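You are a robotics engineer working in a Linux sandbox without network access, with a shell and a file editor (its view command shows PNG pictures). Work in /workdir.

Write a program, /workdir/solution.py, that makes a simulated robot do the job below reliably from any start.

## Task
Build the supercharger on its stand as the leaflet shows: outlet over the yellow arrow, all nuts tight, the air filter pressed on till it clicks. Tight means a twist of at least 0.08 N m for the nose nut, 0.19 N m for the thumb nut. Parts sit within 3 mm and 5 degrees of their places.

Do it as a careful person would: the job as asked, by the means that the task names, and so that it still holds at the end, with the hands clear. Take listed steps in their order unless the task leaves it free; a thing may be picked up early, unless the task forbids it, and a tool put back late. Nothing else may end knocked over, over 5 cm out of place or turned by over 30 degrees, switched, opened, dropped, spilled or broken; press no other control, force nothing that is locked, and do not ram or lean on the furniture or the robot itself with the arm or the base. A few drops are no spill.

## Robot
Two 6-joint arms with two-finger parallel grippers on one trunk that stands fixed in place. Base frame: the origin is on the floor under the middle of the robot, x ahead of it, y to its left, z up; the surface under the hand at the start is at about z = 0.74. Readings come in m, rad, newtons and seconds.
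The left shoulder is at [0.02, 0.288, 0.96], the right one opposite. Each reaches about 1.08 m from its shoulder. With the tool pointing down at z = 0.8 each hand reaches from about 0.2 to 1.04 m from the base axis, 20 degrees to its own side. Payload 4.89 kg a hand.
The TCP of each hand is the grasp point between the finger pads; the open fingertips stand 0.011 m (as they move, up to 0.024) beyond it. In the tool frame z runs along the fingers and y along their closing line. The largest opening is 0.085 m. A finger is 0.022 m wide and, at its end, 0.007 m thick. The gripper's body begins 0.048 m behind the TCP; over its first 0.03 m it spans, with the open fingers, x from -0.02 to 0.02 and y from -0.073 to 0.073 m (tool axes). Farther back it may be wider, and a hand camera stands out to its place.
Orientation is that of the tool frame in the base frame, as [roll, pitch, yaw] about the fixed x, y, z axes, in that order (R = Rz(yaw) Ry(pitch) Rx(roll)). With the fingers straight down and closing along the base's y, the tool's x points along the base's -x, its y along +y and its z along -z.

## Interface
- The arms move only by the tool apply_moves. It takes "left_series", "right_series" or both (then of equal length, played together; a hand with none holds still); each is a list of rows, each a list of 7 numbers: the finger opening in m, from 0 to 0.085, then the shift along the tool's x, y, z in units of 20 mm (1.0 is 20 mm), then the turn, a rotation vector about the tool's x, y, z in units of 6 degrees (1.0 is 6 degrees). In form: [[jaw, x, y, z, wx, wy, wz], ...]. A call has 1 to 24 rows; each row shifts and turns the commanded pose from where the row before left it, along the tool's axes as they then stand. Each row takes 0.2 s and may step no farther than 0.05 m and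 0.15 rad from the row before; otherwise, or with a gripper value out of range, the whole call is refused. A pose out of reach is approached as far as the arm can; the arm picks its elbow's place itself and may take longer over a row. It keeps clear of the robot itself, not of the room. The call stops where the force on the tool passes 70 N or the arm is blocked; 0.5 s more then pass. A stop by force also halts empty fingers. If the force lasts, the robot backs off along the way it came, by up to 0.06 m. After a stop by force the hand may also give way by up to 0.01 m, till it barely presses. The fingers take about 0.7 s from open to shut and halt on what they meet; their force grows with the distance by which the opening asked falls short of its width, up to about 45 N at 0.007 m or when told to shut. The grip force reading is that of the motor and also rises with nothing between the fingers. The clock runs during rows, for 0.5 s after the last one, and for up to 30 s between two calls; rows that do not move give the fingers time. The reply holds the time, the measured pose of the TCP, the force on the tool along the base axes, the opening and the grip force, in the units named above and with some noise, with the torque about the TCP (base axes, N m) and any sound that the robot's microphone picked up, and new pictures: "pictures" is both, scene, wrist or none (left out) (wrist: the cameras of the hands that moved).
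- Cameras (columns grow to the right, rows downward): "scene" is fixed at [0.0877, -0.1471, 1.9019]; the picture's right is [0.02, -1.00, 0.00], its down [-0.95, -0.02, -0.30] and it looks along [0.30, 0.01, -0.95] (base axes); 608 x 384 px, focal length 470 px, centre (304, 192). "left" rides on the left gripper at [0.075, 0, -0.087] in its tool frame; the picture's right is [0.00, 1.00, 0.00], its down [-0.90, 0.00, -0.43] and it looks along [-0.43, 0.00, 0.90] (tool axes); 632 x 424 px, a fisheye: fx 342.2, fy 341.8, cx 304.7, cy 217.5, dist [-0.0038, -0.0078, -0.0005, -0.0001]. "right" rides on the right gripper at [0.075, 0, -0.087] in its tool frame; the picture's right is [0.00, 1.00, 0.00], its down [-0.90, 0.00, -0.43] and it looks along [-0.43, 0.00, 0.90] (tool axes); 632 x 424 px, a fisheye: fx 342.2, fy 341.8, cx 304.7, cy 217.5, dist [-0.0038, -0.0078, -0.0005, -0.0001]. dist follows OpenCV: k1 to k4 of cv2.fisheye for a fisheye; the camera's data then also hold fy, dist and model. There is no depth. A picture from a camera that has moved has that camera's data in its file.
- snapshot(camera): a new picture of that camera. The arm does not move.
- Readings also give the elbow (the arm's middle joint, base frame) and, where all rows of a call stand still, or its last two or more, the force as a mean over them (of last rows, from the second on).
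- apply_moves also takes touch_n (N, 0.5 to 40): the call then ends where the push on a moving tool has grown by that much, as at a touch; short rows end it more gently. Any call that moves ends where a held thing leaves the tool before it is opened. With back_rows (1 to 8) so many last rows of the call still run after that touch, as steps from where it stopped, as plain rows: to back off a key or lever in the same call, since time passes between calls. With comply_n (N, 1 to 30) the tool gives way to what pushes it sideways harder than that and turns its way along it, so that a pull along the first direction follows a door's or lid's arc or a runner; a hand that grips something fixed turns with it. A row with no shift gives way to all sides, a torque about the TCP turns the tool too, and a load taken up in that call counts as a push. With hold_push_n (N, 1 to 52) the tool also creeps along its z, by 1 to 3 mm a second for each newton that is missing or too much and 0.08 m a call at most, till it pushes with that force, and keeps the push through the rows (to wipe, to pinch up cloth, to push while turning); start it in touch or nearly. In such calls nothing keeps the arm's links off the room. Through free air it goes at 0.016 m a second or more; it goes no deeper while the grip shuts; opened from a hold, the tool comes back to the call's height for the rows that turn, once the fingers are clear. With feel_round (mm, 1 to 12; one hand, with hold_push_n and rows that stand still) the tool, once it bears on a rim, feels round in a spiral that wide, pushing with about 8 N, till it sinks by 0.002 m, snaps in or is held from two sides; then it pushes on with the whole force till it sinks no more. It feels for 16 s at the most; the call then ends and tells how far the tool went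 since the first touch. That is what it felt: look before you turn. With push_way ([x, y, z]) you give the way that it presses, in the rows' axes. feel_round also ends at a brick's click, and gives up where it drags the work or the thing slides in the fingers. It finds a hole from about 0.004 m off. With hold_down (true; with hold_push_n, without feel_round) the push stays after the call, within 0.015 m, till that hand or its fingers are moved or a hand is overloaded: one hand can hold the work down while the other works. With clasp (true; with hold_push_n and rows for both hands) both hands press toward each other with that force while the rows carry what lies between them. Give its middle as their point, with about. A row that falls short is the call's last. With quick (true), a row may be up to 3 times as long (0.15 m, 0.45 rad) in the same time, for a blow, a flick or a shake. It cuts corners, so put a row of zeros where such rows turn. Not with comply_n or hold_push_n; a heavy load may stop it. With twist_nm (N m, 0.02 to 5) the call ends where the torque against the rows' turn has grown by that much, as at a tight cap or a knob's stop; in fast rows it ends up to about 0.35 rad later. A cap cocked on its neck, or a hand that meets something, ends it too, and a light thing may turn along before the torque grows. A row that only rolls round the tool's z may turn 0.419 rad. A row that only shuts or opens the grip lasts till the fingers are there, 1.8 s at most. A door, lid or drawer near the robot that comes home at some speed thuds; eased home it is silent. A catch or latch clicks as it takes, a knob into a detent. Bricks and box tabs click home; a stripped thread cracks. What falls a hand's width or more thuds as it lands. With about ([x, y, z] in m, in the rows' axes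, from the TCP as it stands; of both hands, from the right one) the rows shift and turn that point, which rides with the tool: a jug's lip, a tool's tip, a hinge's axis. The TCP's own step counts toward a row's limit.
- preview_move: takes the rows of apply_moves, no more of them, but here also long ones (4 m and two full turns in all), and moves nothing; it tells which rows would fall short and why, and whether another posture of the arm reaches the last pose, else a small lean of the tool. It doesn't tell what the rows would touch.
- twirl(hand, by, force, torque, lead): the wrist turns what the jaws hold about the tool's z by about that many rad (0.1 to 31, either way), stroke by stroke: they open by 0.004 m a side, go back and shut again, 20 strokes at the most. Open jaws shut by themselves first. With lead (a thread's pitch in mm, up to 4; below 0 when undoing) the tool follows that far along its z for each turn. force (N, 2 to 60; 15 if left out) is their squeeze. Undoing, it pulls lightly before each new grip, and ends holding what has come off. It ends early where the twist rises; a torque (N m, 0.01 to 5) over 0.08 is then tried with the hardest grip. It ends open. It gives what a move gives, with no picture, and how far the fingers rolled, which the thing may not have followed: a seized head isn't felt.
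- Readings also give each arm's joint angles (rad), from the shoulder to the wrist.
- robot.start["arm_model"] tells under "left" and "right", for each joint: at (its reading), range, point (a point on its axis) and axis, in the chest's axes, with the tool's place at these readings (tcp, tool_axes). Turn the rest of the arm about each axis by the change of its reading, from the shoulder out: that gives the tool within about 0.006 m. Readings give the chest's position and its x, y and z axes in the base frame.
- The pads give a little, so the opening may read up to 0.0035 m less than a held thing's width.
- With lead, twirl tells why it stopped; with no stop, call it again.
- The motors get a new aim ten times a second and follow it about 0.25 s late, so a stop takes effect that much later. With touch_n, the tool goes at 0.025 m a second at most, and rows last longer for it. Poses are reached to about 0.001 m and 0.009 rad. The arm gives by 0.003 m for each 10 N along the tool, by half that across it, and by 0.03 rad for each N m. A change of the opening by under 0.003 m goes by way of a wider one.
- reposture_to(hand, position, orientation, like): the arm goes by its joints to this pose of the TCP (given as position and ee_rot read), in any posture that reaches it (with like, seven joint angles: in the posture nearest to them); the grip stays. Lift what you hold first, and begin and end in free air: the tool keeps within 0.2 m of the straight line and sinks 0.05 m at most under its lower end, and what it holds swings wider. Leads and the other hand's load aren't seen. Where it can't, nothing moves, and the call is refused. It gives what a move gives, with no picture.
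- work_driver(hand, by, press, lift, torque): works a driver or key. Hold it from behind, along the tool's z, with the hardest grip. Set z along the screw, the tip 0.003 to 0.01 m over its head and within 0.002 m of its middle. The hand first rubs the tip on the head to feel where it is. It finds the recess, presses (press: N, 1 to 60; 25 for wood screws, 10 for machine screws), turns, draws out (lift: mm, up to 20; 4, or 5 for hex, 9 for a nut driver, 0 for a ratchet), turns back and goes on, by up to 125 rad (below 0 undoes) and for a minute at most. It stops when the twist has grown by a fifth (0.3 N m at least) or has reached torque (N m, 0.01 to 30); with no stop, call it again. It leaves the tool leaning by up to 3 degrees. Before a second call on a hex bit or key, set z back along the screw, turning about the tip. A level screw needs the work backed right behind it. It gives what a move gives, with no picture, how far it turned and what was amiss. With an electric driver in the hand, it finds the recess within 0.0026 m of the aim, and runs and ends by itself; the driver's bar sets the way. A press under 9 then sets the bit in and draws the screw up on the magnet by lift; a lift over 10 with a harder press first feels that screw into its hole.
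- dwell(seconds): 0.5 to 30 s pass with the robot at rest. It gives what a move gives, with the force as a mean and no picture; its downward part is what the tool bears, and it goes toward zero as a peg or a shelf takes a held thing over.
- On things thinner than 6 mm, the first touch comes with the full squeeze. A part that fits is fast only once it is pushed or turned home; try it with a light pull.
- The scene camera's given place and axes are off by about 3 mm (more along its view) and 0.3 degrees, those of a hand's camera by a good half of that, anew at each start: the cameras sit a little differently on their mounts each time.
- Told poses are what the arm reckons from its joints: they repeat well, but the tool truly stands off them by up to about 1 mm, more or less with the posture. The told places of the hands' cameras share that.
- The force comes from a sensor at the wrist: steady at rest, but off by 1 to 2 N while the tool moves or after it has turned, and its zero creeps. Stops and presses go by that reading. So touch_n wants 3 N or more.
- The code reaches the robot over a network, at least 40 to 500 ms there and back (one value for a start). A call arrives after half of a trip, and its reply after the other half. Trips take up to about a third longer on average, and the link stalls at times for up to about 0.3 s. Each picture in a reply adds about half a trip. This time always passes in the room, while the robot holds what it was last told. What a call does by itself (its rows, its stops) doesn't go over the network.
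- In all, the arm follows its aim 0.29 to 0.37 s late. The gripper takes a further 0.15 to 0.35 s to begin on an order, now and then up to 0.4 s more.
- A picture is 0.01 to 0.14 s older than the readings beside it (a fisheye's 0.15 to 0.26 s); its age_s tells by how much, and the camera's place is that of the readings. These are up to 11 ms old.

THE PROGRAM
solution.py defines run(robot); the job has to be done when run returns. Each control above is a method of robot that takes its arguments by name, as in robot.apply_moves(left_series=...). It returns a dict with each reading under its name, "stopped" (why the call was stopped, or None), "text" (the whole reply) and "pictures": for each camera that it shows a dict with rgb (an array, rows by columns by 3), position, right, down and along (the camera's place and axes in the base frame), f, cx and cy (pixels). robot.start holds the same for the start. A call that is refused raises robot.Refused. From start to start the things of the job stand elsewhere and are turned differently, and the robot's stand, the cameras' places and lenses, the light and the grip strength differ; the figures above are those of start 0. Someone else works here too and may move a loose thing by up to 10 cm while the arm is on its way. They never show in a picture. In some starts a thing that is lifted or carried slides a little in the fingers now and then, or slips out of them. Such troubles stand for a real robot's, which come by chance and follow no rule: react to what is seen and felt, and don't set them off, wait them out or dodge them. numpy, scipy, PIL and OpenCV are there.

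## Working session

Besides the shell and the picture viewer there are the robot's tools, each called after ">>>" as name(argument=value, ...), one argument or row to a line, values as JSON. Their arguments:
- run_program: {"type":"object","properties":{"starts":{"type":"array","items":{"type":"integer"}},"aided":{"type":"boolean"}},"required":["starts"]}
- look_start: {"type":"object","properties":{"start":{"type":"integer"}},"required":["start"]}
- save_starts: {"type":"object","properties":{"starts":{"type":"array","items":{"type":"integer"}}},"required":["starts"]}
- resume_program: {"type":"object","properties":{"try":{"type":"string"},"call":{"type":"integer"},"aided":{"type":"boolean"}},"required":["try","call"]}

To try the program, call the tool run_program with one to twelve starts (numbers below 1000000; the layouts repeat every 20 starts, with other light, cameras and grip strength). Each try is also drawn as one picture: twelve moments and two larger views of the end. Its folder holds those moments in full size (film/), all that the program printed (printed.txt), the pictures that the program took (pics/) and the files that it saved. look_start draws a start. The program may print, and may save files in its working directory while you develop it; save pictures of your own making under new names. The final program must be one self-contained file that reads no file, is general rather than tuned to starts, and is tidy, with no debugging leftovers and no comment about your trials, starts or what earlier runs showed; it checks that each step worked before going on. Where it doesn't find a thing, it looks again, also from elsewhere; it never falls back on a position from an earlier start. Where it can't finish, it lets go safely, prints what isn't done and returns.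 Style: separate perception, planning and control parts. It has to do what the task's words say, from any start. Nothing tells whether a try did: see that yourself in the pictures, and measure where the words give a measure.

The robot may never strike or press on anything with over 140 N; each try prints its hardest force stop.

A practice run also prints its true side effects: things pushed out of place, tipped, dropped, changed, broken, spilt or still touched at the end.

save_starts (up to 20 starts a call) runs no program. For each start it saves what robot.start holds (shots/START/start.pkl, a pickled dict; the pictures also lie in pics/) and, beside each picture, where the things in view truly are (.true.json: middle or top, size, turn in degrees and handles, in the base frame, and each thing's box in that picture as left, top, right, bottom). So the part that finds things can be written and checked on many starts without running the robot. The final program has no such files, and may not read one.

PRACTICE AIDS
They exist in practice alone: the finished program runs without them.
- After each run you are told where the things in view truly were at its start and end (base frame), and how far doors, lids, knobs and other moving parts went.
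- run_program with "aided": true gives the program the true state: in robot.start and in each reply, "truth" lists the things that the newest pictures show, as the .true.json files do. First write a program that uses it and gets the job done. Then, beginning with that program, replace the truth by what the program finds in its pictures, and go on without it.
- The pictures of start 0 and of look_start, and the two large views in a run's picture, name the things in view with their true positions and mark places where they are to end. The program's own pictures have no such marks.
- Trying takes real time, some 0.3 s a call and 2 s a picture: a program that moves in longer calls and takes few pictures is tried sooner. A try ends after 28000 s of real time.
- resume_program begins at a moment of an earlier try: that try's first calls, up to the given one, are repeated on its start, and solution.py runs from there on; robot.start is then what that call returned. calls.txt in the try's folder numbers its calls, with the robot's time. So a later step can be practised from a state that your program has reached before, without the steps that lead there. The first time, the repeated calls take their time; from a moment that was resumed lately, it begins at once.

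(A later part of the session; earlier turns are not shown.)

```bash
cd /workdir; cat src/40_plan.py
```

```text
# ======================================================================
# Planning
# ======================================================================

class Reach:
    """Closed-form kinematics of one arm in its elbow-up posture."""
    ROLL_LIMIT = 2.85
    NEAREST_WRIST = 0.17
    LIMB_RADIUS = 0.06

    def __init__(self, model, chest):
        point, axis = np.array(model["point"]), np.array(model["axis"])
        self.base = point[0] + chest
        self.upper_arm, self.forearm = np.linalg.norm(np.cross(point[[3, 4]] - point[[1, 3]], axis[1]), axis=1)
        self.offset = float((point[5] - point[0]) @ axis[1])
        self.wrist_link = abs(float((point[6] - point[5]) @ axis[5]))
        self.tool_link = abs(float((np.array(model["tcp"]) - point[5]) @ axis[6]))

    def wrist(self, pose):
        """Heading of the arm's plane, and the wrist's last two joints as seen from the arm's base."""
        along = pose.frame.axes[:, 2]
        last = pose.p - self.tool_link * along - self.base
        radius = max(np.hypot(*last[:2]), abs(self.offset) + 1e-6)
        bearing = np.arctan2(last[1], last[0]) - np.arcsin(self.offset / radius)
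        return bearing, last - self.wrist_link * unit(np.cross(along, heading(bearing + np.pi / 2))), last

    def solve(self, pose):
        """Heading of the arm's plane, distance of the wrist from the shoulder, roll of the tool."""
        bearing, wrist, last = self.wrist(pose)
        x_axis, _, z_axis = pose.frame.axes.T
        roll = np.arctan2(np.cross(last - wrist, -x_axis) @ z_axis, (last - wrist) @ -x_axis)
        return bearing, float(np.hypot(wrist @ heading(bearing), wrist[2])), float(roll)

    def limbs(self, pose):
        """Points along the middle of the wrist and the forearm."""
        bearing, wrist, last = self.wrist(pose)
        cuff = wrist - self.offset * heading(bearing + np.pi / 2)
        stretch = np.linalg.norm(cuff)
        cosine = (self.upper_arm ** 2 + stretch ** 2 - self.forearm ** 2) / (2 * self.upper_arm * stretch)
        rise = np.arctan2(cuff[2], cuff @ heading(bearing)) + np.arccos(np.clip(cosine, -1, 1))
        elbow = self.upper_arm * (np.cos(rise) * heading(bearing) + np.sin(rise) * UP)
        return self.base + np.vstack([np.linspace(last, wrist, 4), np.linspace(wrist, cuff, 5), np.linspace(cuff, elbow, 12)])

    def allows(self, *poses):
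        for pose in poses:
            _, stretch, roll = self.solve(pose)
            if not self.NEAREST_WRIST < stretch < self.upper_arm + self.forearm - 8 * MM or abs(roll) > self.ROLL_LIMIT:
                return False
        return True

    def bearing(self, point):
        return self.solve(Pose(point, 0.0))[0]

    def unwound_yaw(self, pose):
        """The pose's yaw, counted so that going from one to another keeps the wrist off its stop."""
        bearing, _, roll = self.solve(pose)
        return bearing - roll + wrap(pose.yaw - bearing + roll)

    def between(self, a, b, share, swing):
        """A pose on the way from a to b: on the straight line, or swinging round the arm's base."""
        p = a.p + share * (b.p - a.p)
        if swing:
            ends = [complex(*(end.p - self.base)[:2]) for end in (a, b)]
            radius = abs(ends[0]) + share * (abs(ends[1]) - abs(ends[0]))
            angle = np.angle(ends[0]) + share * np.angle(ends[1] / ends[0])
            p = at_height(self.base + radius * heading(angle), p[2])
        yaw = (1 - share) * self.unwound_yaw(a) + share * self.unwound_yaw(b)
        return Pose(p, yaw, a.tilt + share * (b.tilt - a.tilt))

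    def vantage(self, target, z, yaw, slant):
        """A pose at that height from which the hand's camera has the target so far off the tool's axis, or None."""
        for yaw in ([] if yaw is None else [yaw]) + [self.bearing(target)]:
            for tilt in sorted(np.arange(-25, 56, 5) * DEG, key=abs):
                camera = Pose(np.zeros(3), yaw, tilt).frame.to_world(CAMERA)
                ahead = (z + camera[2] - target[2]) * np.tan(tilt + slant)
                pose = Pose(at_height(target - camera - ahead * heading(yaw), z), yaw, tilt)
                if self.allows(pose):
                    return pose
        return None


class Room:
    """How much room there is round the things on the bench."""
    AMPLE = 20 * MM

    def __init__(self, bench, but=None, keep=lambda points: slice(None)):
        things = [(STAND, bench.stand), (RACK, bench.rack), (LEAFLET, bench.leaflet)]
        things += [(part.kind.shape, part.frame) for part in bench.loose + bench.seated if part is not but]
        points = np.vstack([frame.to_world(shape.shell(8 * MM if shape is LEAFLET else 3 * MM)[0])
                            for shape, frame in things if frame])
        self.tree, self.bench = cKDTree(points[keep(points)]), bench

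    def around(self, points, radius=0.0):
        return min(self.AMPLE, self.tree.query(points, distance_upper_bound=self.AMPLE + radius)[0].min() - radius)

    def for_hand(self, pose, opening):
        points = pose.frame.to_world(hand_points(round(opening / MM)))
        body = points[np.linalg.norm(points - pose.p, axis=1) > 0.08]
        return min(self.around(points), body[:, 2].min() - self.bench.top)

    def for_limbs(self, reach, pose):
        limbs = reach.limbs(pose)
        return min(self.around(limbs, reach.LIMB_RADIUS), limbs[:, 2].min() - reach.LIMB_RADIUS - self.bench.top)

    def for_arm(self, reach, pose, opening):
        """The room round hand and limbs. Nothing is known beside the bench, so the wrist must stay within its span."""
        if not self.bench.spans(reach.limbs(pose)[:9]):
            return 0.0
        return min(self.for_hand(pose, opening), self.for_limbs(reach, pose))

    def height_across(self, reach, a, b, body):
        """The lowest height at which the arm, with the points of hand and load, swings from a to b well clear."""
        turn = abs(reach.unwound_yaw(a) - reach.unwound_yaw(b))
        z = max(a.p[2], b.p[2])
        swept = [reach.between(a.at(z), b.at(z), share, True)
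                 for share in np.linspace(0, 1, 3 + int(gap(a.p, b.p) / 0.025 + turn / 0.25))]
        rise = max(0.0, self.bench.top + 0.085 - min(pose.frame.to_world(body)[:, 2].min() for pose in swept))
        while rise < 0.3 and any(min(self.around(pose.frame.to_world(body)), self.for_limbs(reach, pose)) < 0.012
                                 for pose in (pose.shifted(rise * UP) for pose in swept)):
            rise += 0.01
        return z + rise


@dataclass(frozen=True, eq=False)
class Seat:
    """Where a part belongs. It comes in against the z axis of the frame."""
    kind: Kind
    frame: Frame
    stroke: float          # how far from home it first meets what it goes on or into
    sill: float = 0.0      # the fingertips must stay so far over its foot
    lead: float = 0.0      # for a nut: how far from home its thread takes
    twist: float = 0.0     # for a nut: the twist that counts as tight, in N m
    push: str = ""         # for a part that is pushed home: "press" or "click"
    LEEWAY = 4 * MM        # the least room that a plan leaves round the hand

    @property
    def way_out(self):
        return self.frame.axes[:, 2]

    @property
    def by_weight(self):
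        """Whether the part goes home and stays there by its own weight."""
        return not self.lead and not self.push

    def on(self, stand):
        return replace(self, frame=stand.carry(self.frame))

    @cached_property
    def choices(self):
        """All ways of sitting there that are equally good."""
        return [self.frame.carry(turn).carry(flip) for turn in turns(self.kind.symmetry or 24)
                for flip in [Frame()] + [Frame(UP * self.kind.height, HEADFIRST)] * self.kind.reversible]

    def holds(self, part):
        """Grasps for taking a part there, with their costs. A short part that is on its side is stood up first."""
        return [(0.0, *grasp) for grasp in grasps(part) if part.frame.upright or part.kind.height > 40 * MM]

    def places(self, plan):
        """Where a part that is picked that way may end, with the costs."""
        return [(0.0, place) for place in self.choices]


class Spare(Seat):
    """A free place on the bench, where a part is set down as it was or tipped toward the way it has to be."""
    LEEWAY = 2.5 * MM
    UNTIPPED = 12.0        # the cost of leaving a part as it lies

    def holds(self, part):
        return [(cost, *grasp) for cost, some in ((0.0, grasps(part)), (3.0, makeshift_grasps(part))) for grasp in some]

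    def quarters_off(self, frame):
        """How many quarter turns a part is from the way in which it is best picked."""
        rise = round(frame.axes[2, 2])
        return abs(rise) if self.kind in (ROTOR, COUPLER) else 1 - (abs(rise) if self.kind.reversible else rise)

    def places(self, plan):
        """A part that has to stay on its side is best left with its top toward the robot."""
        kind, line = self.kind, plan.pick.frame.axes[:, 1]
        fewest = max(self.quarters_off(plan.part.frame) - 1, 0)
        for tip in [0] if kind.symmetry or kind is WHEEL else [0, -90 * DEG, 90 * DEG]:
            rest = resting(kind, Rotation.from_rotvec(tip * line).as_matrix() @ plan.part.frame.axes)
            for place in (self.frame.carry(turn).carry(rest) for turn in turns(12)):
                yield self.UNTIPPED * (self.quarters_off(rest) - fewest) + (1 + place.axes[0, 2]) * (not rest.upright), place


def seat(kind, height, meets, at=(0, 0, 0), yaw=0.0, sill=0, lead=0, **fastening):
    """An upright Seat, from heights over the bench in millimetres."""
    return Seat(kind, Frame(mm(*at) + mm(0, 0, height), rot_z(yaw)), *mm(meets - height, sill, lead), **fastening)


LEAFLET_STEPS = [
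    seat(ROTOR, 2, 26), seat(STATOR, 20, 146), seat(JACKET, 23, 146),
    *[seat(SPACER, 26, 144, stud) for stud in STUDS],
    seat(PLATE, 81, 146), seat(BEARING, 87, 146, sill=13.5), seat(SEAL, 89, 146), seat(COLLAR, 99, 146, sill=7.5),
    seat(WHEEL, 109, 146), seat(NOSE_NUT, 135.5, 146, lead=6.3, twist=0.08), seat(VOLUTE, 89, 155, yaw=-90 * DEG),
    *[seat(THUMB_NUT, 124.5, 144, stud, lead=6.5, twist=0.19) for stud in STUDS],
    Seat(COUPLER, Frame(mm(-46.5, -74.8, 108), rot_z(-90 * DEG) @ LYING), 36 * MM, push="press"),
    seat(FILTER, 147, 159, push="click")]

PITCH = 1 * MM
SPARE = 12 * MM         # the jaws open so much wider than a part
STEEPEST = 52 * DEG


def pinch(point, yaw, tilt, width):
    """The pose in which pads that are shut to a width have their lowest corner level with a point between them."""
    inset = PAD_HALF_WIDTH * (1 - 0.8 * min(abs(tilt) / (45 * DEG), 1))
    tips = (point + np.sign(tilt) * (PAD_HALF_WIDTH * np.cos(tilt) - inset) * heading(yaw)
            + PAD_HALF_WIDTH * abs(np.sin(tilt)) * UP)
    pose = Pose(tips, yaw, tilt)
    return pose.shifted(-fingertip(width) * pose.frame.axes[:, 2])


def lowest_tip(pose, width):
    return pose.p[2] - fingertip(width) * np.cos(pose.tilt) - PAD_HALF_WIDTH * abs(np.sin(pose.tilt))


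def hold_points(part):
    """Where the fingertips go on a part, and the width between the pads there."""
    kind, axis = part.kind, part.frame.axes[:, 2]
    if part.frame.upright:
        width = kind.width if kind.reversible or axis[2] > 0 else 2 * kind.radius
        return [part.middle + (kind.hold - kind.height / 2) * UP], width
    offsets = {side * max(kind.hold + 3 * MM - kind.height / 2, 0) for side in (1, -1)[:1 + kind.reversible]}
    return [part.middle + offset * axis - min(kind.radius - 1.5 * MM, 10 * MM) * UP for offset in offsets], kind.width


def headings(part):
    """The yaws in which the pads face the round side of a part."""
    if part.frame.upright:
        return part.frame.yaw + np.arange(0, 360, 15) * DEG
    return np.arctan2(part.frame.axes[1, 2], part.frame.axes[0, 2]) + np.array([0, np.pi])


def grasps(part):
    """Poses in which the fingers can shut on a part, each with the width between them."""
    points, width = hold_points(part)
    tilts = (0, 8, 16, 24, 34, 45) if part.frame.upright else (0, 15, 30, 39, 45, 51)
    return [(pinch(point, yaw, tilt * DEG, width), width)
            for tilt in sorted({*tilts, *np.negative(tilts)}) for yaw in headings(part) for point in points]


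def makeshift_grasps(part):
    """Grasps that are only good for getting a part out of a tight spot: shallow, off centre or by its ends."""
    kind, (points, width) = part.kind, hold_points(part)
    depth = part.middle[2] + (kind.height / 2 - 5 * MM if part.frame.upright else -1.2 * MM) - points[0][2]
    rises = {0.0, float(np.clip(depth, 0, 9 * MM)) * (not (kind.tapers and part.frame.upright))}
    ways = [(point, yaw, width) for point in points for yaw in headings(part)]
    if not part.frame.upright and kind.height + SPARE < WIDEST:
        ways += [(at_height(part.middle, points[0][2]), yaw + 90 * DEG, kind.height) for yaw in headings(part)]
    return [(pinch(point + rise * UP + aside * heading(yaw), yaw, tilt * DEG, width), width)
            for point, yaw, width in ways for rise in rises for aside in mm(-7, 0, 7)
            for tilt in ((0, -16, 16) if part.frame.upright else (0, -16, 16, -34, 34))]


def hover(part, pick, width):
    """The pose just short of the part from which the fingers go straight in."""
    top = part.middle[2] + (part.kind.height / 2 if part.frame.upright else part.kind.radius)
    return pick.shifted(-pick.frame.axes[:, 2] * (top + 0.015 - lowest_tip(pick, width)) / np.cos(pick.tilt))


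def tool_pose(place, grip):
    """The pose of the tool that brings a part held with that grip to a place."""
    pose = Pose.nearest(place.carry(grip.inverse))
    return pose.shifted(place.origin - pose.frame.to_world(grip.origin))


def shortfall(seat, home, width):
    """How far short of home the hand must let go, to keep its tips over the sill and its palm off the post."""
    if not seat.frame.upright:
        return 0.0
    foot = seat.frame.origin[2]
    return max(0.0, foot + seat.sill - lowest_tip(home, width), foot + seat.stroke + 3 * MM - PALM - home.p[2])


@dataclass(frozen=True)
class Plan:
    side: str
    part: Part
    pick: Pose
    width: float
    place: Frame = None     # which of the seat's choices the part takes

    @property
    def home(self):
        return tool_pose(self.place, self.pick.frame.relative(self.part.frame))


class Planner:
    """Ways for either arm to take a part to a seat."""

    def __init__(self, bench, reaches, part, seat):
        self.reaches, self.part, self.seat, self.balked = reaches, part, seat, bench.balked
        self.at_pick = lru_cache(maxsize=None)(lambda level: room_round(bench, part, level))
        self.at_seat = room_at(bench, seat, part)
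        self.seat_costs = {}

    def posture_cost(self, side, pick):
        reach = self.reaches[side]
        return 3 * abs(pick.tilt) + 0.15 * abs(reach.solve(pick)[2]) + 4 * abs(self.part.middle[1] - reach.base[1])

    def crowding_cost(self, plan, room, poses):
        """The cost of having little room in these poses, and of trying again where the first one came to nothing."""
        least = min(room.for_arm(self.reaches[plan.side], pose, plan.width + SPARE) for pose in poses)
        balks = sum(poses[0].frame.distance_to(pose.frame) < 0.025 for pose in self.balked)
        return np.inf if least < self.seat.LEEWAY else 4 * (1 - least / Room.AMPLE) ** 3 + 2 * balks

    def pick_cost(self, plan):
        poses = plan.pick, hover(self.part, plan.pick, plan.width)
        if not self.reaches[plan.side].allows(*poses, plan.pick.shifted(0.1 * UP)):
            return np.inf
        return self.crowding_cost(plan, self.at_pick(round(lowest_tip(plan.pick, plan.width), 4)), poses)

    def seat_cost(self, plan):
        seat, reach = self.seat, self.reaches[plan.side]
        tool = plan.place.carry(self.part.frame.relative(plan.pick.frame))
        if abs(tool.axes[2, 1]) > 0.03 or -tool.axes[2, 2] < np.cos(STEEPEST):
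            return np.inf
        home = Pose.nearest(tool)
        key = (plan.side, *np.round([*home.p * 500, *heading(home.yaw) * 20, home.tilt * 20]))
        if key not in self.seat_costs:
            short = shortfall(seat, home, plan.width)
            ends = [home.shifted(seat.way_out * way) for way in (short, seat.stroke + 0.02)]
            swings = [ends[0].swung(angle, seat.frame.origin) for angle in (-0.8, 0.8) if seat.lead]
            self.seat_costs[key] = np.inf if not reach.allows(*ends, *swings) else (
                self.crowding_cost(plan, self.at_seat, ends) + 0.15 * abs(reach.solve(home)[2]) + 30 * short)
        return self.seat_costs[key]

    def plans(self, side_in_use):
        """Yields whole plans with their costs, the cheapest first; each is worked out only when its turn comes."""
        order = count()
        queue = [(cost + self.posture_cost(side, pick) + 0.4 * (side != side_in_use), next(order),
                  Plan(side, self.part, pick, width))
                 for cost, pick, width in self.seat.holds(self.part) for side in self.reaches]
        heapq.heapify(queue)
        while queue and np.isfinite(queue[0][0]):
            cost, _, plan = heapq.heappop(queue)
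            if plan.place:
                yield cost, plan
                continue
            cost += self.pick_cost(plan)
            for more, place in self.seat.places(plan) if np.isfinite(cost) else []:
                whole = replace(plan, place=place)
                heapq.heappush(queue, (cost + more + self.seat_cost(whole), next(order), whole))


def room_round(bench, part, level):
    """The room for a hand that picks a part with its fingertips at a level, leaving out what is under them."""
    return Room(bench, part, lambda points: points[:, 2] > level - MM)


def room_at(bench, seat, part):
    """The room for a hand at a seat, leaving out what is under its fingertips or between them."""
    sill = seat.frame.origin[2] + max(seat.sill, seat.kind.hold) - MM if seat.frame.upright else bench.top
    return Room(bench, part, lambda points: (points[:, 2] > sill)
                & (np.hypot(*seat.frame.to_local(points)[:, :2].T) > seat.kind.width / 2))


def ranked_plans(bench, reaches, parts, seat, side_in_use):
    planners = [Planner(bench, reaches, part, seat).plans(side_in_use) for part in parts]
    return heapq.merge(*planners, key=lambda item: item[0])


def spare_seat(bench, reaches, parts):
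    """The place near the stand, with room all round, to which one of the parts is best taken."""
    spots = bench.spots(0.02, bench.stand.origin, 0.35)
    inside = np.all([bench.outline.find_simplex((spots + 0.1 * heading(a))[:, :2]) >= 0 for a in QUARTERS], axis=0)
    tree = Room(bench, parts[0] if len(parts) == 1 else None).tree
    room = np.minimum(tree.query(spots + 0.02 * UP)[0], tree.query(spots + 0.15 * UP)[0] - 0.06)
    merit = np.minimum(room, 0.08) - 0.1 * np.linalg.norm(spots - bench.stand.origin, axis=1) - ~inside
    tried = []
    for rank in range(8):
        aside = Spare(parts[0].kind, Frame(spots[merit.argmax()]), 0.0, sill=MM)
        cost, _ = next(ranked_plans(bench, reaches, parts, aside, None), (np.inf, None))
        tried.append((cost + 0.5 * rank, aside))
        if cost < Spare.UNTIPPED:
            break
        merit[np.linalg.norm(spots - aside.frame.origin, axis=1) < 0.09] -= 1
    return min(tried, key=lambda item: item[0])[1]


def turning_arc(reach, room, pose, axis, opening):
    """How far a hand on a nut can swing back, and on, about the nut's axis."""
    def farthest(step):
        angle = 0.0
        while abs(angle) < 2 * np.pi:
            swung = pose.swung(angle + step, axis)
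            if not reach.allows(swung) or room.for_arm(reach, swung, opening) < Seat.LEEWAY:
                break
            angle += step
        return angle

    return farthest(0.1), farthest(-0.1)
```

```bash
cd /workdir; cat src/50_control.py; cat src/60_job.py | head -230
```

```text
# ======================================================================
# Control
# ======================================================================

class Setback(Exception):
    """A step did not work out; it can be tried again."""


class NoWay(Setback):
    """Neither arm has room or reach for a move."""


class Arm:
    """One arm with its hand and camera."""
    ROW_UNITS = np.repeat([20 * MM, 6 * DEG], 3)
    MOST_ROWS = 24

    def __init__(self, robot, side):
        self.robot, self.side = robot, side
        self.heard = set()         # sounds since the last part was picked
        self.reach = Reach(robot.start["arm_model"][side], np.array(robot.start["chest position"]))
        self.read(robot.start)
        self.aim = self.frame      # the commanded pose, from which the next rows count
        self.tool_in_camera = told_camera(robot.start["pictures"][side]).relative(self.frame)
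        self.mount = Frame()
        self.stand = None          # the stand's place as this arm reckons it
        self.jaws = WIDEST         # the commanded opening
        self.spread = WIDEST       # the opening with which it last went for a part
        self.carried = None        # width of what it should be carrying

    def read(self, reply):
        self.reply = reply
        self.frame = Frame(np.array(reply[f"{self.side}_position"]),
                           Rotation.from_euler("xyz", reply[f"{self.side}_ee_rot"]).as_matrix())
        self.opening = reply[f"{self.side}_opening"]
        self.force = np.array(reply[f"{self.side}_ft_force"])
        self.heard |= {sound for sound in ("snap", "click", "crack") if sound in str(reply.get("heard"))}

    @property
    def pose(self):
        return Pose.nearest(self.aim)

    @property
    def stopped(self):
        return self.reply.get("stopped") or ""

    @property
    def empty(self):
        return self.opening < self.jaws + 2.5 * MM

    def look(self):
        picture = self.robot.snapshot(camera=self.side)["pictures"][self.side]
        return View(picture, told_camera(picture).carry(self.tool_in_camera), self.opening, self.mount)

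    def steps(self, poses):
        frames = [self.aim] + [pose.frame for pose in poses]
        return np.array([a.step_to(b) for a, b in zip(frames, frames[1:])])

    def steps_along(self, pose_at, stride, turn):
        """The fewest equal steps along a path that keep within a stride and a turn."""
        number = 1
        while True:
            steps = self.steps([pose_at((i + 1) / number) for i in range(number)])
            excess = (np.linalg.norm(steps.reshape(-1, 2, 3), axis=2) / [stride, turn]).max()
            if excess <= 1 or number > 200:
                return steps
            number = max(number + 1, int(number * excess))

    def series(self, steps):
        return {f"{self.side}_series": [[self.jaws, *(step / self.ROW_UNITS).tolist()] for step in steps]}

    def follow_aim(self, steps):
        """Works out where a call has left the commanded pose: at its end, or as far along as the tool got."""
        passed = []
        for step in steps:
            share = self.aim.step_to(self.frame) @ (step * LEVERS ** 2) / (step @ (step * LEVERS ** 2) + 1e-12)
            passed.append(self.aim.stepped(step * np.clip(share, 0, 1)))
            self.aim = self.aim.stepped(step)
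        if self.stopped:
            self.aim = min(passed, key=self.frame.distance_to)
        if self.frame.distance_to(self.aim) > 5 * MM:
            self.aim = self.frame

    def play(self, steps, **options):
        self.read(self.robot.apply_moves(**self.series(steps), pictures="none", **options))
        self.follow_aim(steps)

    def move(self, goal, stride=0.048, turn=0.145, swing=False, **options):
        """Goes to a pose; tells whether it got through without a stop."""
        for _ in range(12):
            start = self.pose
            steps = self.steps_along(lambda share: self.reach.between(start, goal, share, swing), stride, turn)
            self.play(steps[:self.MOST_ROWS], **options)
            if self.carried and not self.holds(self.carried):
                self.carried = None
                raise Setback("it slipped in the fingers")
            if self.stopped or len(steps) <= self.MOST_ROWS:
                break
        return not self.stopped

    def go(self, goal, **options):
        """A move through free air, where the measured pose helps to keep track of the commanded one."""
        for _ in range(2):
            if not self.move(goal, **options):
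                break
            self.aim = self.aim.stepped(self.aim.step_to(self.frame) * np.repeat([0.5, 0.2], 3))
            if np.linalg.norm(self.frame.origin - goal.p) < 5 * MM:
                return
        raise Setback(f"the {self.side} hand did not get through")

    def settle(self, goal):
        for _ in range(2):
            if np.linalg.norm(self.frame.origin - goal.p) > 0.5 * MM:
                self.go(goal)

    def feel(self, goal, force, stride=2 * MM):
        """Goes toward a pose till it meets something; tells whether it did."""
        return not self.move(goal, stride=stride, touch_n=force)

    def give_way(self, along):
        """The commanded pose, moved aside by what pushes the tool across a direction."""
        push = self.force - (self.force @ along) * along
        return self.pose.shifted(unit(push) * np.clip((np.linalg.norm(push) - 2) * 0.25 * MM, 0, 1.5 * MM))

    def feel_round(self, way):
        """Searches for the hole with what the hand holds, pressing that way."""
        self.play(np.zeros((2, 6)), hold_push_n=10, feel_round=5, push_way=(way @ self.aim.axes).tolist())
        self.aim = Frame(self.frame.origin, self.aim.axes)

    def travel(self, goal, room, load=None):
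        """Goes up, across and down to a pose, clear of all that is known; load is points in the tool's frame."""
        body = hand_points(round(self.jaws / MM))
        z = room.height_across(self.reach, self.pose, goal, body if load is None else np.vstack([body, load]))
        if z > self.pose.p[2] + 3 * MM:
            self.move(self.pose.at(z))
        brisk = dict(stride=0.08, turn=0.3, quick=True) if load is None else {}
        if z > goal.p[2] + 3 * MM:
            self.move(goal.at(z), swing=True, **brisk)
            self.go(goal)
        else:
            self.go(goal, swing=True, **brisk)

    def can_reach(self, poses):
        """Asks the robot whether the arm gets through these poses."""
        path = [self.reach.between(a, b, share, True)
                for a, b in zip([self.pose] + poses, poses) for share in (1 / 3, 2 / 3, 1)]
        try:
            return "fall short" not in self.robot.preview_move(**self.series(self.steps(path)))["text"]
        except self.robot.Refused:
            return False

    def set_jaws(self, opening):
        self.jaws, self.carried = float(np.clip(opening, 0, WIDEST)), None
        self.play(np.zeros((1, 6)))

    def shut_on(self, width):
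        """Grips hard; tells whether something of that width is between the pads."""
        self.set_jaws(width - 10 * MM)
        self.carried = width if self.holds(width) else None
        return bool(self.carried)

    def let_go(self):
        """Opens the fingers as wide as they came in, and draws them back."""
        self.set_jaws(max(self.jaws, self.spread, 0 if self.empty else self.opening + 8 * MM))
        self.move(self.pose.shifted(-self.aim.axes[:, 2] * 0.03), stride=0.02)

    def holds(self, width):
        return abs(self.opening - width) < 3 * MM

    def stroke(self, angle, axis, sink=0.0):
        """Swings about an upright axis while sinking; tells how far it got."""
        start = self.pose
        yaw = self.reach.unwound_yaw(start)
        steps = self.steps_along(lambda share: start.swung(share * angle, axis).shifted(-share * sink * UP), 0.04, 0.4)
        self.play(steps[:self.MOST_ROWS], quick=True)
        return self.reach.unwound_yaw(self.pose) - yaw

    def twist(self, axis):
        """The torque on the tool about an upright axis; it grows as a nut resists tightening."""
        return self.reply[f"{self.side}_ft_torque"][2] + np.cross(self.frame.origin - axis, self.force)[2]

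    def tighten(self, axis, width, target):
        """Turns a nut on in small steps with the hardest grip, till it takes that twist; gives the most that it took."""
        self.set_jaws(self.jaws)
        slack = most = self.twist(axis)
        self.shut_on(width)
        for _ in range(30):
            self.stroke(-0.03, axis)
            most = max(most, self.twist(axis))
            if most - slack > target:
                break
        self.set_jaws(width + 8 * MM)
        return most - max(slack, self.twist(axis))


# ======================================================================
# The job
# ======================================================================

STEEP_LOOK = 13 * DEG       # how far off the upright the camera sees its target
SLANT_LOOK = 30 * DEG


@dataclass
class Hold:
    """A part in a hand."""
    arm: Arm
    part: Part
    width: float
    grip: Frame        # the part in the tool's frame
    seen: Fit          # the same, as the hand's camera last saw it

    @property
    def load(self):
        return self.grip.to_world(self.part.kind.shape.shell(5 * MM)[0])

    @property
    def frame(self):
        return self.arm.frame.carry(self.grip)


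class Job:
    TRIES = 10
    LOOKOUT_Z = 1.06

    def __init__(self, robot):
        self.robot = robot
        self.arms = {side: Arm(robot, side) for side in ("right", "left")}
        self.reaches = {side: arm.reach for side, arm in self.arms.items()}
        self.arm = self.bench = None
        self.steps = list(LEAFLET_STEPS)
        self.lookout_yaws = cycle([0.0, 50 * DEG, -50 * DEG])
        self.doubts = []

    # ----- getting about

    def park(self, arm):
        rest = Pose(np.array([0.40, np.copysign(0.50, arm.reach.base[1]), 1.12]), 0.0)
        if self.bench:
            arm.travel(rest, Room(self.bench))
        else:
            arm.move(arm.pose.at(max(arm.pose.p[2], self.LOOKOUT_Z)))
            arm.go(rest, swing=True)

    def use(self, side):
        """Only one arm is over the bench at a time."""
        if self.arm and self.arm.side != side:
            self.park(self.arm)
        self.arm = self.arms[side]
        return self.arm

    def look_at(self, target, z, yaw=None, slant=STEEP_LOOK):
        """A list with a picture of the target, or an empty one if there is no place to look from."""
        room = Room(self.bench)
        for rise in (0, 0.03, 0.06, 0.09):
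            pose = self.arm.reach.vantage(target, z + rise, yaw, slant)
            if pose and room.for_arm(self.arm.reach, pose, WIDEST) > 15 * MM:
                self.arm.jaws = WIDEST
                self.arm.travel(pose, room)
                return [self.arm.look()]
        return []

    # ----- taking stock

    def locate_stand(self):
        """Looks for the stand with the scene camera, and failing that with each hand's."""
        stand = find_stand([View(self.robot.snapshot(camera="scene")["pictures"]["scene"])])
        for arm in self.arms.values():
            if not stand:
                arm.go(Pose(np.array([0.55, arm.reach.base[1] / 3, 1.15]), 0.0, 15 * DEG), swing=True)
                stand = find_stand([arm.look()])
                self.park(arm)
        if not stand:
            raise Setback("the stand is not to be seen")
        return stand

    def look_over_half(self, yaw=0.0):
        outward = np.sign(self.arm.reach.base[1])
        return [view for ahead, aside in ((0.15, 0.30), (-0.13, 0.26))
                for view in self.look_at(self.bench.stand.origin + (ahead, outward * aside, 0), self.LOOKOUT_Z, yaw)]

    def survey_side(self, arm):
        """Looks over one half of the bench, and learns this arm's camera on the stand."""
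        middle, wide = self.bench.stand.origin, self.look_over_half()
        bearing = arm.reach.bearing(middle)
        close = self.look_at(middle, self.LOOKOUT_Z, bearing + wrap(45 * DEG - bearing, 90 * DEG))
        for roll in (0, -2.1, 2.1):
            arm.travel(Pose(middle + 0.19 * UP, bearing + roll), Room(self.bench))
            close.append(arm.look())
        fit = calibrate(self.bench.stand, close)
        arm.mount, arm.stand, self.bench.stand = fit.mount, fit.frame, fit.frame
        return [view.remounted(arm.mount) for view in wide + close]

    def survey(self):
        for arm in self.arms.values():
            self.park(arm)
        self.bench = Bench(self.locate_stand())
        views = [view for side in self.arms for view in self.survey_side(self.use(side))]
        wide = [view for view in views if view.tool.origin[2] > self.LOOKOUT_Z - 0.02]
        self.bench.find_outline(wide)
        self.bench.find_leaflet(wide)
        self.bench.take_stock(views, self.bench.stand.origin, Bench.RANGE)

    def look_round(self, target, z, yaw=0.0):
        """Pictures of a target from two sides."""
        return [view for turn in (-1, 1)
                for view in self.look_at(target, z, self.arm.reach.bearing(target) + yaw + turn, SLANT_LOOK)]

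    def look_for(self, kind):
        """Looks for a lost part: round the hand first, then all over the bench, from new angles each time."""
        bench, yaw = self.bench, next(self.lookout_yaws)
        near = at_height(self.arm.frame.origin, bench.top)
        views = self.look_round(near, bench.top + 0.24, yaw)
        bench.take_stock(views, near, 0.2, toppled=True, least=bench.PLAIN)
        self.inspect(kind)
        if bench.missing(kind):
            for side in sorted(self.arms, key=lambda side: side != self.arm.side):
                self.use(side)
                views += self.look_over_half(yaw) + self.look_at(bench.stand.origin, self.LOOKOUT_Z, yaw, SLANT_LOOK)
            bench.take_stock(views, bench.stand.origin, bench.RANGE, toppled=True)
            self.inspect(kind)

    def inspect(self, kind):
        """Has a close look at each part of a kind that may not rest as it is thought to."""
        for part in [part for part in self.bench.loose if part.kind is kind and not part.sure]:
            self.use(min(self.arms, key=lambda side: gap(part.middle, self.reaches[side].base) - 0.3 * (side == self.arm.side)))
            self.bench.reconsider(part, self.look_round(part.middle, part.middle[2] + 0.12, next(self.lookout_yaws) / 2))

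    def keep_track(self, kind):
        """Makes sure of where all the parts of a kind are."""
        self.inspect(kind)
        if self.bench.missing(kind):
            self.look_for(kind)

    # ----- picking

    def choose(self, parts, seat):
        """The best plan that the robot can also carry out."""
        for _, plan in islice(ranked_plans(self.bench, self.reaches, parts, seat, self.arm.side), 200):
            before, home = hover(plan.part, plan.pick, plan.width), plan.home
            over = home.shifted(seat.way_out * (seat.stroke + 0.02))
            z = max(before.p[2], over.p[2])
            if self.use(plan.side).can_reach([before.at(z), plan.pick, plan.pick.at(z), over.at(z), home]):
                return plan
        raise NoWay("there is no way to take it to its place")

    def candidates(self, seat):
        """The parts that could go to a seat; one that is stuck on it comes first."""
        self.keep_track(seat.kind)
        parts = [part for part in self.bench.loose if part.kind is seat.kind]
        if not parts:
            raise Setback("it is not to be seen")
        return [part for part in parts if gap(part.middle, seat.frame.origin) < 5 * MM] or parts

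    def approach(self, parts, seat):
        """Has a close look at the handiest of the parts, and plans its move."""
        plan = self.choose(parts, seat)
        middle, yaw, slant = plan.part.middle, plan.pick.yaw, STEEP_LOOK
        if plan.part.kind is SPACER and plan.part.frame.upright:
            yaw, slant = yaw + np.copysign(90 * DEG, wrap(self.arm.reach.bearing(middle) - yaw)), SLANT_LOOK
        views = self.look_at(middle, max(self.bench.top + 0.19, plan.pick.p[2] + 0.08), yaw, slant)
        for view in views:
            self.bench.review(view, plan.part)
        if plan.part not in self.bench.loose:
            self.bench.balked.append(plan.pick)
            raise Setback("it is no longer where it was")
        return self.choose([plan.part], seat), views

    def pick(self, plan, earlier_views):
        arm, part, width = self.arm, plan.part, plan.width
        part.sure = False
        arm.jaws = arm.spread = min(width + SPARE, WIDEST)
        arm.travel(hover(part, plan.pick, width), Room(self.bench))
        seen = self.bench.check(part, arm.look(), *earlier_views)
        if not seen:
            raise Setback("it is no longer where it was")
        pick, part.frame = Pose.nearest(seen.frame.carry(part.frame.relative(plan.pick.frame))), seen.frame
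        if room_round(self.bench, part, lowest_tip(pick, width)).for_hand(pick, arm.jaws) < 1.5 * MM:
            raise Setback("there is too little room for the fingers")
        arm.settle(hover(part, pick, width))
        if not arm.feel(pick, 5, stride=5 * MM):
            arm.settle(pick)
        elif np.linalg.norm(arm.frame.origin - pick.p) > 3 * MM:
            raise Setback("the fingers met something on the way in")
        if not arm.shut_on(width):
            raise Setback("the fingers did not get hold of it")
        view = arm.look()
        grip = view.tool.relative(pinched(part, view))
        self.bench.loose.remove(part)
        arm.heard.clear()
        return Hold(arm, part, width, grip, seen_grip(part.kind, grip, view))

    @staticmethod
    def check_grip(hold):
        """Follows the part if it has slid in the fingers."""
        now = seen_grip(hold.part.kind, hold.seen.frame, hold.arm.look(), hold.seen.support)
        if hold.seen.frame.distance_to(now.frame) > 1.5 * MM:
            hold.grip, hold.seen = now.frame.carry(hold.seen.frame.relative(hold.grip)), now

    # ----- fitting

    def carry(self, hold, seat, place):
        """Brings the part to just short of its seat; gives the pose in which it will be home."""
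        arm, ahead = hold.arm, seat.way_out * (seat.stroke + 20 * MM)
        arm.move(arm.pose.shifted(0.03 * UP), stride=0.012)
        arm.travel(tool_pose(place, hold.grip).shifted(ahead), Room(self.bench), hold.load)
        self.check_grip(hold)
        home = tool_pose(place, hold.grip)
        arm.settle(home.shifted(seat.way_out * (seat.stroke + 5 * MM)))
        return home

    @staticmethod
    def slide_on(arm, seat, home, end):
        """Feels the part along its way in, to so far short of home; gives how far short it stays."""
        def short(point):
            return float((point - home.p) @ seat.way_out)

        start, searches = arm.pose, 0
        for _ in range(16):
            before, aimed = short(arm.frame.origin), short(arm.pose.p)
            way, stride = next(((way, stride) for way, stride in ((seat.stroke - 16 * MM, 2 * MM), (end + 5 * MM, 5 * MM))
                                if end < way < min(before, aimed) - 2 * MM), (end, 2 * MM))
            beyond = 3 * MM * (way <= seat.lead)
```

```bash
cd /workdir; cat src/60_job.py | tail -n +231
```

```text
            touched = arm.feel(start.shifted(seat.way_out * (way - beyond - short(start.p))), 8, stride)
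            now = short(arm.frame.origin)
            if now < end + 2 * MM and (touched or way == end):
                break
            if (touched or way == end) and before - now < MM:
                if searches == 2 or searches and now < end + 5 * MM:
                    break
                arm.feel_round(-seat.way_out)
                searches += 1
                if np.linalg.norm(np.cross(arm.frame.origin - home.p, seat.way_out)) > 7 * MM:
                    break
            start = arm.give_way(seat.way_out) if touched else arm.pose
        return short(arm.frame.origin)

    @staticmethod
    def press(arm, seat, force):
        """Pushes a part on along its way with that force, and eases off again."""
        arm.feel(arm.pose.shifted(-seat.way_out * 0.02), force, MM)
        arm.move(arm.pose.shifted(arm.force @ seat.way_out * 0.15 * MM * seat.way_out))

    def click_on(self, arm, seat):
        for force in (15, 25, 35):
            if not arm.heard & {"snap", "click"}:
                self.press(arm, seat, force)
        if not arm.heard & {"snap", "click"} and not arm.feel(arm.pose.shifted(seat.way_out * 5 * MM), 5, MM):
            raise Setback("it did not click on")

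    @staticmethod
    def stand_up(hold, seat, home):
        """Brings a leaning hand upright round a nut that rests on its thread; gives the new home pose."""
        arm = hold.arm
        upright = pinch(seat.frame.origin + seat.kind.hold * UP, home.yaw, 0.0, hold.width)
        if abs(home.tilt) < 3 * DEG or not arm.reach.allows(upright, upright.shifted(0.04 * UP)):
            return home
        arm.set_jaws(hold.width + 8 * MM)
        arm.go(upright.shifted(seat.lead * UP))
        return upright

    def screw(self, hold, seat, home):
        """Runs a nut down with a light grip, which slips once it is down, and then tightens it; gives its twist."""
        arm, axis, wide = hold.arm, seat.frame.origin, hold.width + 8 * MM
        back, on = turning_arc(arm.reach, room_at(self.bench, seat, None), arm.pose, axis, wide)
        swung, due, twist = 0.0, 2 * np.pi * (seat.lead / PITCH + 0.3), 0.0
        for _ in range(60):
            if due > 0:
                arm.set_jaws(hold.width - 3 * MM)
                sink = np.clip(arm.pose.p[2] - home.p[2], 0, (swung - on) / (2 * np.pi) * PITCH)
                turned = arm.stroke(on - swung, axis, sink)
                swung, due = swung + turned, due + turned
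                arm.set_jaws(wide)
                swung += arm.stroke((back if due > 0 else min(back, on + 3)) - swung, axis)
                continue
            yaw = arm.reach.unwound_yaw(arm.pose)
            twist = max(twist, arm.tighten(axis, hold.width, seat.twist + 0.09))
            swung += arm.reach.unwound_yaw(arm.pose) - yaw
            if twist > seat.twist + 0.04 or "crack" in arm.heard:
                break
            due = 2.0
        return twist

    def fit(self, hold, seat, place):
        """Takes a held part home, and makes it fast if it is a nut or clicks on."""
        arm, name = hold.arm, seat.kind.name
        home = self.carry(hold, seat, place)
        end = max(shortfall(seat, home, hold.width), seat.lead)
        if isinstance(seat, Spare):
            arm.feel(home.shifted((end - MM) * UP), 5)
            return
        short = self.slide_on(arm, seat, home, end)
        guided = end + 10 * MM if seat.kind.symmetry else seat.stroke - 8 * MM
        if short > max(end + 3 * MM, guided * seat.by_weight):
            raise Setback("it would not go on")
        if seat.push == "click":
            self.click_on(arm, seat)
        elif seat.push:
            self.press(arm, seat, 15)
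        elif seat.lead:
            twist = self.screw(hold, seat, self.stand_up(hold, seat, home))
            if twist < seat.twist or "crack" in arm.heard:
                self.doubts.append(f"a {name} is not tight: it took {twist:.2f} N m")

    def put_back(self, hold, seat):
        """Draws a part off its seat and sets it down where it came from."""
        arm, rest = hold.arm, tool_pose(hold.part.frame, hold.grip)
        if gap(arm.frame.origin, rest.p) > 0.01:
            off = seat.stroke + 0.035 - (hold.frame.origin - seat.frame.origin) @ seat.way_out
            if off > 0 and np.hypot(*seat.frame.to_local(hold.frame.origin)[:2]) < 0.015:
                arm.feel(arm.pose.shifted(seat.way_out * off), 25, 5 * MM)
                self.check_grip(hold)
                rest = tool_pose(hold.part.frame, hold.grip)
            arm.travel(rest.shifted(0.05 * UP), Room(self.bench), hold.load)
        arm.feel(rest.shifted(-2 * MM * UP), 5, 4 * MM)
        self.bench.loose.append(hold.part)

    def height_on_seat(self, seat, place):
        """How far from home a part sits on its seat, by eye and from other sides too if need be; None if not there."""
        kind, middle, yaw = seat.kind, Part(seat.kind, place).middle, self.arm.pose.yaw
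        views = [self.arm.look()]
        for turn in (100 * DEG, -100 * DEG, None):
            support, off = self.bench.seating(kind, place, seat.way_out, views)
            if support > 0.6 and off < 4 * MM:
                return 0.0
            views += self.look_at(middle, middle[2] + 0.08, yaw + turn, SLANT_LOOK) if turn else []
        higher, more, way = max((*self.bench.seating(kind, place.shifted(way * seat.way_out), seat.way_out, views), way)
                                for way in np.arange(3 * MM, seat.stroke + 8 * MM, 5 * MM))
        return way + more if higher > 0.65 and (higher > support + 0.15 or off > 4 * MM) else None

    def confirm(self, seat, place, fitted):
        """Makes sure that a part that was fitted, or else was dropped over its seat, is home."""
        kind, height = seat.kind, self.height_on_seat(seat, place)
        if height is None:
            self.look_for(kind)
            if not fitted or not self.bench.missing(kind):
                raise Setback("it fell off")
        elif height < 4 * MM and (fitted or seat.by_weight):
            return
        elif not (fitted and seat.lead):
            self.bench.loose.append(Part(kind, place.shifted(height * seat.way_out)))
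            raise Setback("it stuck on its way in")
        self.doubts.append(f"a {kind.name} could not be seen at its place")

    def transfer(self, parts, step):
        """Takes one of the parts to a seat that is given from the stand; gives that part at its new place."""
        plan, views = self.approach(parts, step.on(self.bench.stand))
        arm, fitted = self.arm, True
        seat, place = step.on(arm.stand), arm.stand.carry(self.bench.stand.relative(plan.place))
        self.bench.balked += [plan.pick, plan.home]
        hold = self.pick(plan, views)
        try:
            self.fit(hold, seat, place)
        except Setback:
            if not arm.empty:
                self.put_back(hold, seat)
                raise
            if gap(hold.frame.origin, place.origin) > 0.05:
                raise
            fitted = False
        arm.let_go()
        if not isinstance(seat, Spare):
            self.confirm(seat, place, fitted)
        del self.bench.balked[-2:]
        return Part(seat.kind, plan.place, sure=not isinstance(seat, Spare))

    def recover(self, kind, setback):
        print(f"{kind.name}: {setback}")
        self.arm.let_go()

    def set_aside(self, parts):
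        """Takes one of the parts to a free place; if they offer no hold at all, they are looked for anew."""
        try:
            moved = self.transfer(parts, spare_seat(self.bench, self.reaches, parts).on(self.bench.stand.inverse))
        except NoWay:
            self.bench.forget(parts)
            raise
        self.bench.loose.append(moved)

    def clear_stand(self):
        """Sets aside the parts that stand on the stand's own plate, where they would soon be boxed in."""
        bench = self.bench
        for _ in range(self.TRIES):
            kind = next((part.kind for part in bench.loose if bench.on_stand(part)), None)
            if not kind:
                return
            try:
                self.keep_track(kind)
                parts = [part for part in bench.loose if part.kind is kind and bench.on_stand(part)]
                if parts:
                    self.set_aside(parts)
            except (Setback, self.robot.Refused) as setback:
                self.recover(kind, setback)

    def try_step(self, step):
        """Fits a part, or else brings one to where it can be picked for that; tells whether the step is done."""
        parts = self.candidates(step.on(self.bench.stand))
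        try:
            self.bench.seated.append(self.transfer(parts, step))
            return True
        except NoWay:
            self.set_aside(parts)
            return False

    def do_step(self, step):
        for _ in range(self.TRIES):
            try:
                if self.try_step(step):
                    return
            except (Setback, self.robot.Refused) as setback:
                self.recover(step.kind, setback)
        raise Setback(f"the {step.kind.name} could not be fitted")

    def build(self):
        try:
            if not self.bench:
                self.survey()
            self.clear_stand()
            while self.steps:
                self.do_step(self.steps[0])
                self.steps.pop(0)
        except (Setback, self.robot.Refused) as setback:
            print(f"Stopped: {setback}. Not done: {', '.join(step.kind.name for step in self.steps)}.")
        if self.arm:
            self.park(self.arm)
        for doubt in self.doubts:
            print(f"Not sure of this: {doubt}.")


def run(robot):
    Job(robot).build()
```

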